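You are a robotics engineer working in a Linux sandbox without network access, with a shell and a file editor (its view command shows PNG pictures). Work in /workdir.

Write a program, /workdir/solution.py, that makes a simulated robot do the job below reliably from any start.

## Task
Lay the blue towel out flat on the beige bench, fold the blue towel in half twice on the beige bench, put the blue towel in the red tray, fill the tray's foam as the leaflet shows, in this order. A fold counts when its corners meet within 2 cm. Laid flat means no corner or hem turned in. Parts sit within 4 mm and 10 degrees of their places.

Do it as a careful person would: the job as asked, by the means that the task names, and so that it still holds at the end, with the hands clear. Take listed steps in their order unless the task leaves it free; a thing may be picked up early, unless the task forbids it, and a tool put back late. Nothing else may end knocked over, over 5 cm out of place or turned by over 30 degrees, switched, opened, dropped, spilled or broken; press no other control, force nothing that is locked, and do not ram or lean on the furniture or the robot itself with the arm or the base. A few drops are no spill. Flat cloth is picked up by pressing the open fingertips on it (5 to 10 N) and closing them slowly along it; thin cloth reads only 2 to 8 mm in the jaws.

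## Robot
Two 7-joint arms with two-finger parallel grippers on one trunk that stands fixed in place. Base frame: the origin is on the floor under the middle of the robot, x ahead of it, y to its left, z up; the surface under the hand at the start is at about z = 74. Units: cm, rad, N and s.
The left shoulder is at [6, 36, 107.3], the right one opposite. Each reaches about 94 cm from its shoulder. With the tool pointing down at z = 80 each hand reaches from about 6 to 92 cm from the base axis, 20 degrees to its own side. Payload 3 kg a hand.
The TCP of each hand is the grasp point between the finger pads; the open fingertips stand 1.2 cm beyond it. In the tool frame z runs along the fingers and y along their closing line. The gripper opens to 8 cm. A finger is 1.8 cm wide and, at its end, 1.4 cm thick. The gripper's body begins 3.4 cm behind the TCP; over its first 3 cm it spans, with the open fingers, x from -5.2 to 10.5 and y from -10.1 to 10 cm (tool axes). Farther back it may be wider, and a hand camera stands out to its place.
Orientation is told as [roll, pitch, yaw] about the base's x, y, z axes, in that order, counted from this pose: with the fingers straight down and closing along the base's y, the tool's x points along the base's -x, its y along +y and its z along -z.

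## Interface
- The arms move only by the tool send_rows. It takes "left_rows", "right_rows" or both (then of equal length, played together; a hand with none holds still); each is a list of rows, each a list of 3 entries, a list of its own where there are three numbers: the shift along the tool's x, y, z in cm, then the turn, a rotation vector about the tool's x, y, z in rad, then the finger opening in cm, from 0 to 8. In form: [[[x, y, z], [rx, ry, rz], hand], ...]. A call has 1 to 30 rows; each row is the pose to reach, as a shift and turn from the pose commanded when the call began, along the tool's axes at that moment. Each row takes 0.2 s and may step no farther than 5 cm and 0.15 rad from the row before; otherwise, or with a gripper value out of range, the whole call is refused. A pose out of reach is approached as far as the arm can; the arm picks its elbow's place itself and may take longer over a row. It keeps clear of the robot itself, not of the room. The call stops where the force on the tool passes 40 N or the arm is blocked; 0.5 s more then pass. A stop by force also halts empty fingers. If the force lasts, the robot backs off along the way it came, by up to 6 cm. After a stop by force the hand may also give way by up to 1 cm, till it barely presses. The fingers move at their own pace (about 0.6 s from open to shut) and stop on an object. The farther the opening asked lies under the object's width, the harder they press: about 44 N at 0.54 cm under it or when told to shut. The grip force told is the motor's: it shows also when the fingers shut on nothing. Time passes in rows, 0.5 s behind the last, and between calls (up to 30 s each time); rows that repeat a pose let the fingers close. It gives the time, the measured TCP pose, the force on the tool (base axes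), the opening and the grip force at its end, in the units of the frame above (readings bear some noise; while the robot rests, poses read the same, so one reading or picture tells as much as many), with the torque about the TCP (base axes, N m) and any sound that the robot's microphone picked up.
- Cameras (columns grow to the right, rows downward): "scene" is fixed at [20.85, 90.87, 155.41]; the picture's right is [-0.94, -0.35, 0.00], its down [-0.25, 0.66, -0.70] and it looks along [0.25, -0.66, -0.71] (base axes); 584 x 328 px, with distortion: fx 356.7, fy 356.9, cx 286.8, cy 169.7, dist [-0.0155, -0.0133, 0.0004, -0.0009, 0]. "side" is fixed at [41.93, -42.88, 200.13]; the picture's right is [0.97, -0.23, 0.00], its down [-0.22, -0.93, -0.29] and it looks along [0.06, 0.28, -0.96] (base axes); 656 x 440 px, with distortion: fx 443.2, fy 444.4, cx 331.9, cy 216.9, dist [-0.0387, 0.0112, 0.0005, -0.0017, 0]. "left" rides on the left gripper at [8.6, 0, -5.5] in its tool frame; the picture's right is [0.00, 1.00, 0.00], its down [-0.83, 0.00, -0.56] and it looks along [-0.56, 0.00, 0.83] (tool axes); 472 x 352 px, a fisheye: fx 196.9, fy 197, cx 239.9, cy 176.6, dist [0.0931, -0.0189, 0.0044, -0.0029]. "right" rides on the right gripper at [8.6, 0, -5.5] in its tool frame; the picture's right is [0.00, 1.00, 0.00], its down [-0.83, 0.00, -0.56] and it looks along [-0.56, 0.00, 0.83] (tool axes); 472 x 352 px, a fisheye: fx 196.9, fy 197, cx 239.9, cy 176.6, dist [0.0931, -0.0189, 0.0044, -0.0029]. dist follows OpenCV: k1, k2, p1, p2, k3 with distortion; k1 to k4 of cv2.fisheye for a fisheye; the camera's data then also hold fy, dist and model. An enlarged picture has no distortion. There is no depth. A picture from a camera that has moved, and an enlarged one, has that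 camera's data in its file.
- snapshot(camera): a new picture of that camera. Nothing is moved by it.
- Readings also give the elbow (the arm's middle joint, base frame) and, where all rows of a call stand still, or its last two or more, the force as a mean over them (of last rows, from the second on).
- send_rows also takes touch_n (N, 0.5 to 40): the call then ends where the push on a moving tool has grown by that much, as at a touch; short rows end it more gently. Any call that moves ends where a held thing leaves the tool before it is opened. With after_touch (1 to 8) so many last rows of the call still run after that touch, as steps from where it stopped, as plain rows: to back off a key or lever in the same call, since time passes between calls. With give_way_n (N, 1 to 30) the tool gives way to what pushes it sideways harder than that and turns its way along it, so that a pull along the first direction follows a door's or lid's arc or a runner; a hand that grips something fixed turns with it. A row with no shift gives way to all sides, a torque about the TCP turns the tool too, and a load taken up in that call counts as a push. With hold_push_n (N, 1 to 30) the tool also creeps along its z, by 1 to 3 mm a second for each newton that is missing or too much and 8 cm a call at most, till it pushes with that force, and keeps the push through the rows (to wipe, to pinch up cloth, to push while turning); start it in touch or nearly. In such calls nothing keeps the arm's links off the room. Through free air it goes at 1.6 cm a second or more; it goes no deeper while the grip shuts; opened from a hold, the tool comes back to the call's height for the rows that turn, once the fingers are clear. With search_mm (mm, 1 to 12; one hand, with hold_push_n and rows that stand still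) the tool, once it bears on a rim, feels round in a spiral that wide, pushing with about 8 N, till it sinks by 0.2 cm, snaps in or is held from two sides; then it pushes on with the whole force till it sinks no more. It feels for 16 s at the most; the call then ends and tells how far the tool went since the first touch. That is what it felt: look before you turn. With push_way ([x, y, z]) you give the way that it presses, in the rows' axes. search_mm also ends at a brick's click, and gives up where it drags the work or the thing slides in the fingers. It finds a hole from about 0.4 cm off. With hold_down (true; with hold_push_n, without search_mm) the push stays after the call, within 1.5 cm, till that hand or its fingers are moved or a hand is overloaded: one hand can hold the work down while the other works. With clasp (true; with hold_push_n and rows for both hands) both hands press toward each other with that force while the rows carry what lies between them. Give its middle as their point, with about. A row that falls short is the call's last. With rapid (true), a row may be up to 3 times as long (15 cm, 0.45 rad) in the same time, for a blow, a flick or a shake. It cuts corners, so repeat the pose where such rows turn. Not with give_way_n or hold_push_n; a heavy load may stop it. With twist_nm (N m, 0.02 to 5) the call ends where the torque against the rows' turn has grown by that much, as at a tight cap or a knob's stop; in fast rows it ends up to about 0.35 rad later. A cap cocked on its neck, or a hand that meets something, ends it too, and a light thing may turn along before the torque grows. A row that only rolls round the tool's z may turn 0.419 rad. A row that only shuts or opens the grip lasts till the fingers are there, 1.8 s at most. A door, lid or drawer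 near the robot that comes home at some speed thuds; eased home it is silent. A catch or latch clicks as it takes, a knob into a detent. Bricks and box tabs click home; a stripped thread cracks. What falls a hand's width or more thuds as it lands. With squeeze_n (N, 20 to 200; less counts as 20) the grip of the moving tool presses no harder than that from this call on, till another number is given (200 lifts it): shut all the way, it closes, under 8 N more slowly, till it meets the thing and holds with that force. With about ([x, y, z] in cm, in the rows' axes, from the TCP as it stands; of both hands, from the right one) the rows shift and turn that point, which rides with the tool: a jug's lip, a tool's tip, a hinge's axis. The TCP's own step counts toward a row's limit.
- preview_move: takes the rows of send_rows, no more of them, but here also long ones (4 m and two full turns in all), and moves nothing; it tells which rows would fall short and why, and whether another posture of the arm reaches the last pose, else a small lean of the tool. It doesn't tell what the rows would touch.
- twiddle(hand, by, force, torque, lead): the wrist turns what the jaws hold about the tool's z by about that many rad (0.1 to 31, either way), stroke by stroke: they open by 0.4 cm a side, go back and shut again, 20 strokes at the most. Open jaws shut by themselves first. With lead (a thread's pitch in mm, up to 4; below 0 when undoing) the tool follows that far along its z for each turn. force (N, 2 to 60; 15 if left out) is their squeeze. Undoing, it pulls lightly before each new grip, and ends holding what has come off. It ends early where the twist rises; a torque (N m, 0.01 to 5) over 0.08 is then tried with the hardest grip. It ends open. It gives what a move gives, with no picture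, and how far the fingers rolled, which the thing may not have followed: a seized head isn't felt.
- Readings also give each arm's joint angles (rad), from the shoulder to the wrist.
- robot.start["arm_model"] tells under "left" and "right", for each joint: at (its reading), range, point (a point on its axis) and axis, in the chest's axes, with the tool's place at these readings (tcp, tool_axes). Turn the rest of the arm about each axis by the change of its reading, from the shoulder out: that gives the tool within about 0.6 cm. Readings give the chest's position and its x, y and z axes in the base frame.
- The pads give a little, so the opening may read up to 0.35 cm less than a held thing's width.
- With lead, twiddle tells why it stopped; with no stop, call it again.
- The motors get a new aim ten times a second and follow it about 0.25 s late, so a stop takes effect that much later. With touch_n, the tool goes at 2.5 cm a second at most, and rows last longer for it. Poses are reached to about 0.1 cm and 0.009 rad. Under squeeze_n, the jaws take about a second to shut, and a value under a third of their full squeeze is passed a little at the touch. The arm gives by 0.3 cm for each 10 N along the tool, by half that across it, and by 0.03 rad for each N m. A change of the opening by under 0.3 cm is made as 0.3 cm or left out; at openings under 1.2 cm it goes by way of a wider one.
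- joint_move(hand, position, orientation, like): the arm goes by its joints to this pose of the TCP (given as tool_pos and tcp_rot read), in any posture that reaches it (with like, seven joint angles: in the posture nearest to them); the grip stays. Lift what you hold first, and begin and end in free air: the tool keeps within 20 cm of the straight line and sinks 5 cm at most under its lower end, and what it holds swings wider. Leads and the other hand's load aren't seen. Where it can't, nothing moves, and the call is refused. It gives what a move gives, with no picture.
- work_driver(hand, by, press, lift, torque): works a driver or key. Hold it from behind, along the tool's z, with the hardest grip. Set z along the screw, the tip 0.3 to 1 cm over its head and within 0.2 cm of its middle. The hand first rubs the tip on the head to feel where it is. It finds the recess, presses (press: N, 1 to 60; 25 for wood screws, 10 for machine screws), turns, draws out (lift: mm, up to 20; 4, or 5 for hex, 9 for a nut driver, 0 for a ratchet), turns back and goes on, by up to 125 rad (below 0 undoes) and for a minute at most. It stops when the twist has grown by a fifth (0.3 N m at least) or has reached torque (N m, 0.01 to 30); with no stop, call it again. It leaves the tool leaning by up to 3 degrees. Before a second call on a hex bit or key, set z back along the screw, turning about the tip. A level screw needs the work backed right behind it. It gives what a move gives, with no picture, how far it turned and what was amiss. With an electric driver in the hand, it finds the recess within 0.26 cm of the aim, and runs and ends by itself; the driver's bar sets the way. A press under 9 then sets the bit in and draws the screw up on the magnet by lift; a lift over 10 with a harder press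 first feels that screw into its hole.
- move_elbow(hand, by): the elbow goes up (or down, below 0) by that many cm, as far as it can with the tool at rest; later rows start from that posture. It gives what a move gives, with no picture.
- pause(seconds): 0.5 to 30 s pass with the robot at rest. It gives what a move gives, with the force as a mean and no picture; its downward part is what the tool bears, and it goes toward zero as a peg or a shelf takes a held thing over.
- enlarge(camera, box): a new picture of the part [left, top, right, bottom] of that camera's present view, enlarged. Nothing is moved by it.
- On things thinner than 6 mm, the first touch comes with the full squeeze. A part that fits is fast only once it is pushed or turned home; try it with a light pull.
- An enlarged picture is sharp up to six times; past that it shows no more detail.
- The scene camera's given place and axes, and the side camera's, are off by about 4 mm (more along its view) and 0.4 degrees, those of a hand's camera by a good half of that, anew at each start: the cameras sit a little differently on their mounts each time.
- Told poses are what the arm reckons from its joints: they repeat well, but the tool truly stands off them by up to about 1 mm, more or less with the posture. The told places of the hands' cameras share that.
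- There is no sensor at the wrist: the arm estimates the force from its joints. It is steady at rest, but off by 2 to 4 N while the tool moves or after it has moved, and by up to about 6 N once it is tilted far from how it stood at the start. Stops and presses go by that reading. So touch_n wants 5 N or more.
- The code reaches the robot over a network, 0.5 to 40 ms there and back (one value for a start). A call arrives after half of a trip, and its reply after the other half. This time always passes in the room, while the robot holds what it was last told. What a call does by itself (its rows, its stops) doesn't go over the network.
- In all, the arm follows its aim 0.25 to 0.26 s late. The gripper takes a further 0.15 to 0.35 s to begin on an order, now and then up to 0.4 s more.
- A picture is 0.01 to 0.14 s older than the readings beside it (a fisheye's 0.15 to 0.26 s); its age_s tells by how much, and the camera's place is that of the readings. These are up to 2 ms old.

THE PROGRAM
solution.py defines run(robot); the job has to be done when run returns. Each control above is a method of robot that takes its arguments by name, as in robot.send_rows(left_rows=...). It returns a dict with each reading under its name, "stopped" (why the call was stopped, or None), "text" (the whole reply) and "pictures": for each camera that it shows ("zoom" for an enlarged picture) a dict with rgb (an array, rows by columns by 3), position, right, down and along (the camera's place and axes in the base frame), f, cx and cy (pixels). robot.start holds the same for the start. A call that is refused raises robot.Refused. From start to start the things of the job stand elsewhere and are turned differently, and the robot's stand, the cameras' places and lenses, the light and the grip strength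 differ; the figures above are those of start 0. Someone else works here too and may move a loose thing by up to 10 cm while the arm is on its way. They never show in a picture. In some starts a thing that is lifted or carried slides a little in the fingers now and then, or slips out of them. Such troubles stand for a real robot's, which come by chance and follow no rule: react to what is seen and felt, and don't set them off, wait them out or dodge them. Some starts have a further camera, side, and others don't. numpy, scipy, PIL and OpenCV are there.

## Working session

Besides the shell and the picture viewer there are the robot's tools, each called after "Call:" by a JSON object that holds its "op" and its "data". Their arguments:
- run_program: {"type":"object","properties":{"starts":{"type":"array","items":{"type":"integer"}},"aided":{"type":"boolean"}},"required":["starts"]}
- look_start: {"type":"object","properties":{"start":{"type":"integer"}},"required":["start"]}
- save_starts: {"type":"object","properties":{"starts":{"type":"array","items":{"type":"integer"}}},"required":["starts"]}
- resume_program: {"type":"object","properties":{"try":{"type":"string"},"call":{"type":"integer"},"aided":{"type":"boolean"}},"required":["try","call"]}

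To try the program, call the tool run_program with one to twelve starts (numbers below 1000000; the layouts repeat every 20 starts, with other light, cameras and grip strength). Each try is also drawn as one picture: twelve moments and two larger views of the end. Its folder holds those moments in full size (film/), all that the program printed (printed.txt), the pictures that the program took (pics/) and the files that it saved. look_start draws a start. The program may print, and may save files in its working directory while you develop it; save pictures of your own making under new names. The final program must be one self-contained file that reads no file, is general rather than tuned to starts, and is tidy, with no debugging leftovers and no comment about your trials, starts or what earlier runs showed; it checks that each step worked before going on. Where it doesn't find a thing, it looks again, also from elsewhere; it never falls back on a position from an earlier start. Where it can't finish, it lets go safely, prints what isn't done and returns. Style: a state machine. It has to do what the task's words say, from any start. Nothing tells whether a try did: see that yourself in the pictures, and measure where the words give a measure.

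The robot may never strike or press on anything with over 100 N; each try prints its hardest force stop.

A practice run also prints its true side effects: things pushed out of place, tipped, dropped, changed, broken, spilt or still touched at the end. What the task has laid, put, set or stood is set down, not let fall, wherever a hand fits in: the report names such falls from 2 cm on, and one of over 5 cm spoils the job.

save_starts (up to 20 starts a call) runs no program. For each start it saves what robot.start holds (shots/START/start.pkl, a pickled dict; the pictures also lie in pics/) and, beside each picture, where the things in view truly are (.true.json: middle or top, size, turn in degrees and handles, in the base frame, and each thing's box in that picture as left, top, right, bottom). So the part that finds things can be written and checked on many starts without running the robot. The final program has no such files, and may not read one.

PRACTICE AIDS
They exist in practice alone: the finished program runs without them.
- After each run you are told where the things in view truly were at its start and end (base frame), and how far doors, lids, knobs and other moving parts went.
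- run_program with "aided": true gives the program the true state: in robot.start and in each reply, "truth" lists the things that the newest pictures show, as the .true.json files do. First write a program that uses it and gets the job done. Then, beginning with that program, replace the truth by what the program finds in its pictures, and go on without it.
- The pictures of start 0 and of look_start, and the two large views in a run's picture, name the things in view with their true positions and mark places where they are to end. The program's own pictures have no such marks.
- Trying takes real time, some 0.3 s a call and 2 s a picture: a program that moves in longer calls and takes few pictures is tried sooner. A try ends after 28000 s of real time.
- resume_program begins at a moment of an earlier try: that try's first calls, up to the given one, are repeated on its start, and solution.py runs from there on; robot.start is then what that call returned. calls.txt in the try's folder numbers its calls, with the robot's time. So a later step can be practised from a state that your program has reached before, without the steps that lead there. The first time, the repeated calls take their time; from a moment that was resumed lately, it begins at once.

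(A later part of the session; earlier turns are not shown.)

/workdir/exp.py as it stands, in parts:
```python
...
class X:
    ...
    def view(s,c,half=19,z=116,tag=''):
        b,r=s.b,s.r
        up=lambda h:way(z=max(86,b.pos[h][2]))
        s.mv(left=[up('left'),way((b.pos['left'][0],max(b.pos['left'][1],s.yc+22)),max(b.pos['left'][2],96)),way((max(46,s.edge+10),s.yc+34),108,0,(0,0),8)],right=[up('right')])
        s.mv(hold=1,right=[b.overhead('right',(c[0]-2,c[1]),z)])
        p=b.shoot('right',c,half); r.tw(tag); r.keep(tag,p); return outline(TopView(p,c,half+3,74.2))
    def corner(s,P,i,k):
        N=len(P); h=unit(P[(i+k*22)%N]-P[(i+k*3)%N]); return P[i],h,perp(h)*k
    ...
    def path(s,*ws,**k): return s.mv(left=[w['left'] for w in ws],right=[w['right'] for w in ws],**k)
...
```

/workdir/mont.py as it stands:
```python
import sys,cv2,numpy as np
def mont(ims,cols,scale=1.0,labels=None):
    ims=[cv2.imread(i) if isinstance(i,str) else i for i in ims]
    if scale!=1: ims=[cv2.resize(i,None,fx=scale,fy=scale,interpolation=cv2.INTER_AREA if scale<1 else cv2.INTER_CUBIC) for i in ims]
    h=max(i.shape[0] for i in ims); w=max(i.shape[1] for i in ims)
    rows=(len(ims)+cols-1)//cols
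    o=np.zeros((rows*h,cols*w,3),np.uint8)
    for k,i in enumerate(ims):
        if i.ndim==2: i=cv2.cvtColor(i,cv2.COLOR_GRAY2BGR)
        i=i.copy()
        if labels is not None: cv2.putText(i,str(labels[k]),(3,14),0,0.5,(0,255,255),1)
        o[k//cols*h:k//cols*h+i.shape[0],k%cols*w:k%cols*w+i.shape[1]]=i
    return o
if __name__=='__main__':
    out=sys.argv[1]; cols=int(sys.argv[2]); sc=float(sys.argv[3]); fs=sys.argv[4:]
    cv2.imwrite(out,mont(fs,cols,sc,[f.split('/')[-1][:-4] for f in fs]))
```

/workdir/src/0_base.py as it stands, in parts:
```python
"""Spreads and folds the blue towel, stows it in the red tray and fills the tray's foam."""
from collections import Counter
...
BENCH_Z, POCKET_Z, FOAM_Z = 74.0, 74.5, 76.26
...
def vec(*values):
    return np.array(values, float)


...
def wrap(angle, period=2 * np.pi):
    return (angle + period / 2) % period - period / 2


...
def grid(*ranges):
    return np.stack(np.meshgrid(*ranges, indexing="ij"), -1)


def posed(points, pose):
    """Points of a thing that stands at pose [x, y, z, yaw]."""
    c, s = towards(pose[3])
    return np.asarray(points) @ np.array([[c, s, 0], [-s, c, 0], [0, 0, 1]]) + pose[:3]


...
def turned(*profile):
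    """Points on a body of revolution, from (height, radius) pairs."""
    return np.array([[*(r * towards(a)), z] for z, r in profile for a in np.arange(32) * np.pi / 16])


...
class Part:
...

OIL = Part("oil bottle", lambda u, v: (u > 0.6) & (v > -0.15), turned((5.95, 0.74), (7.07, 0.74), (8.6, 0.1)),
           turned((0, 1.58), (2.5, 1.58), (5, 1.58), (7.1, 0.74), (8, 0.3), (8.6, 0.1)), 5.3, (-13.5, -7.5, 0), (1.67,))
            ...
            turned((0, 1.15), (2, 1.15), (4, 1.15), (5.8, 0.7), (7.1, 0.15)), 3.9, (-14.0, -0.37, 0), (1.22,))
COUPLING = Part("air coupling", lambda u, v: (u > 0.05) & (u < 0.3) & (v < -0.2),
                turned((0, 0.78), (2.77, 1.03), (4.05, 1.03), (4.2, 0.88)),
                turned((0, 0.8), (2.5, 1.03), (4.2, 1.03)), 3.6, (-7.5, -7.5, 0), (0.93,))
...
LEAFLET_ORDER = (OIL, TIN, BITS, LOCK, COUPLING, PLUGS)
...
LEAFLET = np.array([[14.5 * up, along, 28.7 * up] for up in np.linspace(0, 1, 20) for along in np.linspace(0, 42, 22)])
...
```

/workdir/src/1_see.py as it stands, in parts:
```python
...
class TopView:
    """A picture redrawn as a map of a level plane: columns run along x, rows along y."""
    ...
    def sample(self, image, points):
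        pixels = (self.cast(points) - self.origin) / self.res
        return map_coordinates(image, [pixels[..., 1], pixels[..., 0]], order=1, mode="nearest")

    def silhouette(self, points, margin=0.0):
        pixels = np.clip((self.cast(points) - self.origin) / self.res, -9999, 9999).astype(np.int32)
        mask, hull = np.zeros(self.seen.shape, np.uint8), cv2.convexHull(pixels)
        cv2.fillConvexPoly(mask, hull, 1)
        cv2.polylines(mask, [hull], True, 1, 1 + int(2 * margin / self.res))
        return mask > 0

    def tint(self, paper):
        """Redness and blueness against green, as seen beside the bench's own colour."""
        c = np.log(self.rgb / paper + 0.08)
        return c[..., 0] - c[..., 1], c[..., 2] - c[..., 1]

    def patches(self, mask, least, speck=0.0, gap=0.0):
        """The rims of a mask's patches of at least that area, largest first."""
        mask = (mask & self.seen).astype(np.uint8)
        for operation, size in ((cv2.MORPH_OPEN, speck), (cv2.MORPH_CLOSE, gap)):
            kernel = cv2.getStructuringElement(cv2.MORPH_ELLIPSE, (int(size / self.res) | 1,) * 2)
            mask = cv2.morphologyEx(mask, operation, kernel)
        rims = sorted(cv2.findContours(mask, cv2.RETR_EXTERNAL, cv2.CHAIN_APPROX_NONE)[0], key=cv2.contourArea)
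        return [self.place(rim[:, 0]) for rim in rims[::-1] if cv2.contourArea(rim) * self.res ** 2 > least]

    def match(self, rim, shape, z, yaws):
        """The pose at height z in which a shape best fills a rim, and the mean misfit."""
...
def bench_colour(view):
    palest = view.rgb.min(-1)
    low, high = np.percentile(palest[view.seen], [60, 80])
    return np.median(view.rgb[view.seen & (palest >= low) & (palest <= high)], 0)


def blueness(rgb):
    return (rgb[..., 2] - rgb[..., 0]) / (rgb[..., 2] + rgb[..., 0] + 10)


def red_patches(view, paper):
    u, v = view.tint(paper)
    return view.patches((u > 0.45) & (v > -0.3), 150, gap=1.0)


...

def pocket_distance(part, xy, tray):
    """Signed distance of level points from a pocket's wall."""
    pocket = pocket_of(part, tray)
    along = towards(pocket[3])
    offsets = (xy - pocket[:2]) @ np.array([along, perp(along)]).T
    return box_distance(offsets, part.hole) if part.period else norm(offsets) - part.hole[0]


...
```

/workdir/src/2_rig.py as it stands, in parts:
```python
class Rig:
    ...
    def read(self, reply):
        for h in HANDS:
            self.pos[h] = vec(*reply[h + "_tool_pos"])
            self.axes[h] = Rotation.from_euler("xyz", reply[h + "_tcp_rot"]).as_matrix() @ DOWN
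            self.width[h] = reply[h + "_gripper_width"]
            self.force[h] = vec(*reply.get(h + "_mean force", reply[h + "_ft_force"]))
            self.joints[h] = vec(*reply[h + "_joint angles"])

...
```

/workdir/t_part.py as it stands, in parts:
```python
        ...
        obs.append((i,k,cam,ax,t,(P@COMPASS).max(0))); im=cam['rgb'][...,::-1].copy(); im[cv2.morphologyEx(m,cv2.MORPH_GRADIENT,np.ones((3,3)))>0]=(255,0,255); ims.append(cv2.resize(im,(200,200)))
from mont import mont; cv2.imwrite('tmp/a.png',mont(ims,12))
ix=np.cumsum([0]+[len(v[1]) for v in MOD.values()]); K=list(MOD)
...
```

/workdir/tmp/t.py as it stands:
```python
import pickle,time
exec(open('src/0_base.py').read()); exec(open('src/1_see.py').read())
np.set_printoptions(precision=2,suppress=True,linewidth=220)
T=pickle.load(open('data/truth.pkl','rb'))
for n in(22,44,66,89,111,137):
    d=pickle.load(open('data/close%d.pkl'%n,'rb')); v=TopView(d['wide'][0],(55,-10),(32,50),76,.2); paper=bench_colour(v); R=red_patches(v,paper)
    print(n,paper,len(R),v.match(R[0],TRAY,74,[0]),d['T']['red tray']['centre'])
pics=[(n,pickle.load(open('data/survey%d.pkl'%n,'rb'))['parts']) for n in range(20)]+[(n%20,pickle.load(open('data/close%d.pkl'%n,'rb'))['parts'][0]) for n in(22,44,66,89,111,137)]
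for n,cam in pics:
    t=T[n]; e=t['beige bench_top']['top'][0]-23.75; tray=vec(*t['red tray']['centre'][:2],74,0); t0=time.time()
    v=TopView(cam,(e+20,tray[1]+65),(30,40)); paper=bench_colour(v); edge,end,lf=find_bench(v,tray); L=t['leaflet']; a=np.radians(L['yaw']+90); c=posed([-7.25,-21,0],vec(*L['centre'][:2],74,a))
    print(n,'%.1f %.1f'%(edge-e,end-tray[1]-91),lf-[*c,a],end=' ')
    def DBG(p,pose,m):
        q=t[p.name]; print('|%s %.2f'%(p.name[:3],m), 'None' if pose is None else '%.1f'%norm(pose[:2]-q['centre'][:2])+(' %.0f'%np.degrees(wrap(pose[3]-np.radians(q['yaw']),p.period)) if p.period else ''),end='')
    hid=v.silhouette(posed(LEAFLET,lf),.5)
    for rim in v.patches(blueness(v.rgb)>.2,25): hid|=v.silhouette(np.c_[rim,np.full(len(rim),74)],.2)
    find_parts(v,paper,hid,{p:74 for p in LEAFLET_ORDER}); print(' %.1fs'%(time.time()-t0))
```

```bash
cd /workdir; python - <<'E'
import re
s=open('src/0_base.py').read()
s=s.replace('lambda u, v:','lambda u, v, w:')
a=s.index('COUPLING = '); b=s.index('PLUGS = ')
s=s[:a]+'''COUPLING = Part("air coupling", lambda u, v, w: w < 0.52, turned((4.2, 0.6)),
                turned((0, 0.8), (2.5, 1.03), (4.2, 1.03)), 3.6, (-7.5, -7.5, 0), (0.93,))
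'''+s[b:]
open('src/0_base.py','w').write(s)
s=open('src/1_see.py').read()
s=s.replace('''        """Redness and blueness against green, as seen beside the bench's own colour."""
        c = np.log(self.rgb / paper + 0.08)
        return c[..., 0] - c[..., 1], c[..., 2] - c[..., 1]
''','''        """Redness, blueness and brightness, each as seen beside the bench's own colour."""
        c = self.rgb / paper + 0.08
        return np.log(c[..., 0] / c[..., 1]), np.log(c[..., 2] / c[..., 1]), c.max(-1)
''')
s=s.replace('cv2.RETR_EXTERNAL','cv2.RETR_LIST')
a=s.index('def blueness'); b=s.index('def pocket_distance')
s=s[:a]+'''def is_towel(u, v, w):
    return (u < -0.25) & (v > 0.22)


def is_tray(u, v, w):
    return (u > 0.45) & (v > -0.3)


def rises(view, shade, lines, across):
    """How much a shade rises across each of the lines."""
    rise = view.sample(shade, lines + across) - view.sample(shade, lines - across)
    return 0.7 * np.median(rise, -1) + 0.3 * rise.mean(-1)


def find_bench(view, paper, tray):
    """The bench's front edge, its left end and the pose of the leaflet's lower right corner."""
    _, v, w = view.tint(paper)
    shade = np.clip(w, 0.65, 1.1)
    xs, ys = tray[0] - 16 - np.arange(0, 15, 0.1), tray[1] + np.arange(60, 105, 0.1)
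    lines = grid(xs, tray[1] + np.arange(45, 75), [BENCH_Z])[:, :, 0]
    edge = xs[rises(view, shade, lines, vec(0.4, 0, 0)).argmax()]
    lines = grid(edge + np.arange(2, 22), ys, [BENCH_Z])[:, :, 0].swapaxes(0, 1)
    end = ys[rises(view, shade, lines, vec(0, -0.4, 0)).argmax()]
    shade = np.clip(w, 0.8, 2) + 3 * np.clip(v, -0.03, 0.1)
    feet = grid(edge + np.arange(20, 44, 0.2), [end - 25], [BENCH_Z], np.arange(-0.25, 0.25, 0.01)).reshape(-1, 4)
    line = np.outer(np.arange(-15, 10, 0.5), [0, 1, 0])
    foot = feet[rises(view, shade, np.array([posed(line, f) for f in feet]), vec(0.35, 0, 0)).argmax()]
    corners = posed(np.outer(np.arange(-36, 0, 0.2), [0, 1, 0]), foot)
    side = posed(np.outer(np.linspace(0.03, 0.3, 30), LEAFLET[-1] * [1, 0, 1]), vec(0, 0, 0, foot[3]))
    rise = rises(view, shade, corners[:, None] + side, vec(0, 0.35, 0))
    first = np.argmax(rise > 0.35 * rise.max())
    return edge, end, vec(*corners[first + rise[first:first + 5].argmax()], foot[3])


def find_parts(view, paper, hidden, floors):
    """Poses of the upright parts that a view shows; floors gives the height to look for each at."""
    tint, found, hidden = view.tint(paper), {}, hidden.copy()
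    for part in sorted(floors, key=lambda p: (p is COUPLING, p is not OIL)):
        yaws = np.arange(0, part.period, 0.26) if part.period else [0.0]
        rims = view.patches(part.colour(*tint) & ~hidden, 0.6, speck=0.25, gap=0.1 if part is COUPLING else 0.4)[:8]
        fits = [view.match(rim, part.marker, floors[part], yaws) for rim in rims]
        pose, misfit = min(fits, key=lambda fit: fit[1], default=(None, np.inf))
        if misfit < 0.05 + 0.008 * (view.eye[2] - BENCH_Z):
            found[part] = pose
            hidden |= view.silhouette(posed(part.body, pose), 0.3)
        globals().get('DBG', lambda *a: 0)(part, pose, misfit)
    return found


'''+s[b:]
open('src/1_see.py','w').write(s)
s=open('tmp/t.py').read()
s=s.replace('red_patches(v,paper)','v.patches(is_tray(*v.tint(paper)),150,gap=1)').replace('find_bench(v,tray)','find_bench(v,paper,tray)').replace('blueness(v.rgb)>.2','is_towel(*v.tint(paper))')
s=s.replace("hid=v.silhouette(posed(LEAFLET,lf),.5)","hid=v.silhouette(posed(LEAFLET,lf),.5)|(v.xy[...,0]<edge+.5)|(v.xy[...,1]>end-.5)")
s+='''
for n in(22,44,66,89,111,137):
    d=pickle.load(open('data/close%d.pkl'%n,'rb')); t=d['T']; paper=bench_colour(TopView(d['parts'][0],(d['o'][0]+20,d['o'][1]+55),(30,40))); print(n,end=' ')
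    for p in LEAFLET_ORDER:
        if p.name not in d: continue
        def DBG(p,pose,m):
            q=t[p.name]; print('|%s %.2f'%(p.name[:3],m), 'None' if pose is None else str(pose[:2]-q['centre'][:2])+(' %.0f'%np.degrees(wrap(pose[3]-np.radians(q['yaw']),p.period)) if p.period else ''),end='')
        v=TopView(d[p.name][0],t[p.name]['centre'],9,77,.04); find_parts(v,paper,~v.seen,{p:74})
    print()
'''
open('tmp/t.py','w').write(s)
E
python tmp/t.py | tail -32
```

```text
0 -1.1 0.1 [-0.26 10.77  0.   -0.  ] |oil 0.04 0.5|gre 0.08 0.5|bit 0.08 0.6 -1|thr 0.14 0.7|ear 0.08 0.6 -1|air 0.02 0.6 0.5s
1 -0.6 0.6 [ 0.27 -0.52  0.   -0.01] |oil 0.06 0.0|gre 0.04 0.2|bit 0.03 0.3 -1|thr 0.10 0.1|ear 0.07 0.1 -1|air 0.10 8.2 0.4s
2 -1.1 0.5 [-0.05 -0.8   0.    0.  ] |oil 0.15 0.4|gre 0.05 0.6|bit 0.04 0.3 0|thr 0.18 0.5|ear 0.11 0.3 0|air 3.40 23.8 0.4s
3 -0.3 0.2 [-0.15 11.2   0.    0.  ] |oil 0.20 0.6|gre 0.09 0.1|bit 0.11 0.6 -1|thr 0.22 0.5|ear 0.28 0.6 -5|air 0.08 22.7 0.4s
4 -0.2 0.2 [ 0.73 -0.47  0.    0.01] |oil 0.03 0.3|gre 0.28 0.2|bit 0.09 0.2 1|thr 0.12 0.3|ear 0.11 0.2 -3|air 0.10 0.2 0.4s
5 -1.0 1.2 [ 0.59 -0.89  0.    0.01] |oil 0.15 0.4|gre 0.02 0.3|bit 0.05 0.4 -0|thr 0.19 0.3|ear 0.06 0.1 0|air 1.35 25.3 0.4s
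6 -0.5 0.7 [ 0.5 -0.6  0.   0. ] |oil 0.09 0.2|gre 0.06 0.2|bit 0.07 0.2 1|thr 0.16 0.1|ear 0.05 0.1 -2|air 1.61 17.1 0.4s
7 -1.2 0.5 [-0.55 -9.9   0.    0.  ] |oil 0.10 0.5|gre 0.02 0.6|bit 0.09 0.5 -2|thr 0.22 0.8|ear 0.14 0.7 0|air 0.36 9.6 0.4s
8 -0.6 0.1 [ 0.25 -0.83  0.    0.01] |oil 0.08 0.4|gre 0.05 0.2|bit 0.03 0.3 1|thr inf None|ear 0.16 0.2 -2|air 0.37 18.1 0.3s
9 -0.8 0.5 [ 0.45 -0.8   0.    0.  ] |oil 0.01 0.2|gre 0.03 0.3|bit 0.17 0.3 2|thr 0.02 0.3|ear 0.08 0.1 -3|air 0.23 15.8 0.4s
10 -1.1 0.6 [-0.05 -5.5   0.    0.  ] |oil 0.06 0.3|gre 0.05 0.4|bit 0.04 0.3 -1|thr 0.13 0.4|ear 0.10 0.3 1|air 0.06 0.3 0.3s
11 -0.9 0.3 [ 0.35 -1.2   0.    0.  ] |oil 0.09 0.4|gre 0.05 0.4|bit 0.06 0.2 -1|thr 0.16 0.5|ear 0.10 0.3 -10|air 0.45 18.2 0.3s
12 -0.9 1.2 [ 0.35 -0.5   0.    0.  ] |oil 0.10 0.1|gre 0.04 0.4|bit 0.08 0.3 0|thr 0.19 0.1|ear 0.12 0.1 3|air 0.49 11.6 0.4s
13 -0.2 0.1 [ 0.72 -0.62  0.   -0.  ] |oil 0.04 0.5|gre 0.04 0.4|bit 0.04 0.4 1|thr 0.13 0.4|ear 0.10 0.4 -1|air 0.01 0.5 0.3s
14 -0.3 0.5 [ 0.71 -0.58  0.   -0.01] |oil 0.06 0.4|gre 0.02 0.5|bit 0.04 0.4 -1|thr 0.14 0.3|ear 0.12 0.5 1|air 0.04 0.5 0.3s
15 -0.4 0.4 [ 0.77 -0.77  0.    0.01] |oil 0.05 0.3|gre 0.02 0.2|bit 0.09 0.3 1|thr 0.10 0.3|ear 0.07 0.3 -2|air 0.11 0.2 0.3s
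16 -0.5 0.1 [-0.11 -8.32  0.   -0.  ] |oil 0.13 0.1|gre 0.10 0.2|bit 0.11 0.0 -0|thr 0.30 0.5|ear 0.10 0.2 -2|air 2.03 3.6 0.3s
17 -0.5 -0.2 [  1.23 -10.41   0.    -0.  ] |oil 0.03 0.5|gre 0.04 0.5|bit 0.05 0.5 -1|thr 0.14 0.5|ear 0.11 0.5 -1|air 2.25 22.9 0.4s
18 -1.0 0.6 [ 0.23 -8.23  0.    0.01] |oil 0.07 0.5|gre 0.04 0.3|bit 0.06 0.3 -1|thr 0.09 0.4|ear 0.12 0.5 0|air 0.11 0.2 0.4s
19 -0.6 0.4 [ 0.2  -0.43  0.   -0.  ] |oil 0.07 0.1|gre 0.03 0.2|bit 0.06 0.1 -1|thr 0.17 0.1|ear 0.09 0.0 -0|air 0.54 12.9 0.3s
2 -0.8 0.6 [ 0.35 -0.5   0.    0.  ] |oil 0.20 0.1|gre 0.10 0.1|bit 0.06 0.2 1|thr inf None|ear 0.18 0.1 3|air 3.96 29.6 0.3s
4 -0.8 0.4 [ 0.26 -0.87  0.    0.  ] |oil 0.08 0.2|gre 0.25 0.4|bit 0.09 0.3 1|thr 0.20 0.2|ear 0.13 0.2 -2|air 0.11 0.2 0.3s
6 -0.6 0.0 [-0.33 -0.33  0.   -0.01] |oil 0.11 0.1|gre 0.23 0.2|bit 0.06 0.2 0|thr 0.23 0.4|ear 0.12 0.1 -2|air 1.45 16.8 0.3s
9 -0.8 0.0 [-0.15 -0.5   0.    0.  ] |oil 0.09 0.3|gre 0.09 0.3|bit 0.11 0.3 1|thr 0.34 0.5|ear 0.20 0.4 -0|air 4.37 23.7 0.3s
11 -0.8 0.4 [ 0.25 -0.7   0.    0.  ] |oil 0.08 0.2|gre 0.03 0.2|bit 0.06 0.2 -0|thr 0.14 0.3|ear 0.12 0.2 -10|air 0.69 25.1 0.3s
17 -0.6 0.3 [ 0.39 -0.54  0.    0.01] |oil 0.06 0.1|gre 0.03 0.1|bit 0.05 0.0 2|thr 0.20 0.1|ear 0.13 0.2 -0|air 0.93 21.2 0.3s
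22 |oil 0.04 [0.07 0.  ]|gre 0.06 [ 0.02 -0.05]|bit 0.06 [ 0.11 -0.01] -0|thr 0.06 [ 0.02 -0.01]|air 0.01 [ 0.11 -0.02]|ear 0.03 [ 0.11 -0.04] -1
44 |oil 0.02 [-0.04 -0.27]|gre 0.02 [-0.19 -0.25]|bit 0.03 [-0.11 -0.23] -1|thr 0.06 [ 0.02 -0.18]|air 0.01 [-0.08 -0.19]|ear 0.03 [-0.11 -0.2 ] -2
66 |oil 0.02 [-0.15 -0.02]|gre 0.08 [-0.11  0.04]|bit 0.09 [-0.11  0.01] 1|thr 0.07 [-0.1  -0.03]|air 0.03 [-0.12 -0.01]|ear 0.07 [-0.15  0.04] -1
89 |oil 0.01 [-0.33 -0.16]|gre 0.05 [-0.31 -0.19]|bit 0.05 [-0.35 -0.16] 0|thr 0.06 [-0.34 -0.12]|air 0.03 [-0.3  -0.18]|ear 0.05 [-0.29 -0.13] -0
111 |oil 0.05 [ 0.26 -0.06]|bit 0.05 [ 0.15 -0.05] -0|thr 0.07 [ 0.12 -0.03]|air 0.01 [ 0.22 -0.08]|ear 0.03 [ 0.14 -0.08] 0
137 |oil 0.03 [0.14 0.02]|gre 0.03 [0.13 0.06]|bit 0.03 [0.06 0.02] 1|thr 0.06 [ 0.1  -0.01]|air 0.01 [ 0.11 -0.  ]|ear 0.04 [ 0.11 -0.05] -1
```

```bash
cd /workdir; cat > tmp/v.py <<'E'
import pickle,sys; sys.path.insert(0,'.')
exec(open('src/0_base.py').read()); exec(open('src/1_see.py').read())
from mont import mont
T=pickle.load(open('data/truth.pkl','rb')); ims=[]
for n in (0,3,7,10,16,17,18,5):
    cam=pickle.load(open('data/survey%d.pkl'%n,'rb'))['parts']
    t=T[n]; e=t['beige bench_top']['top'][0]-23.75; tray=vec(*t['red tray']['centre'][:2],74,0)
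    paper=bench_colour(TopView(cam,(e+20,tray[1]+65),(30,40))); v=TopView(cam,(e+34,tray[1]+55),(12,24)); u,b,w=v.tint(paper)
    ims.append(np.vstack([v.rgb[...,::-1],np.repeat(np.clip(b*1200+80,0,255)[...,None],3,2)]).astype(np.uint8))
cv2.imwrite('tmp/a.png',mont(ims,8,.8))
E
python tmp/v.py
```

```text
(no output)
```

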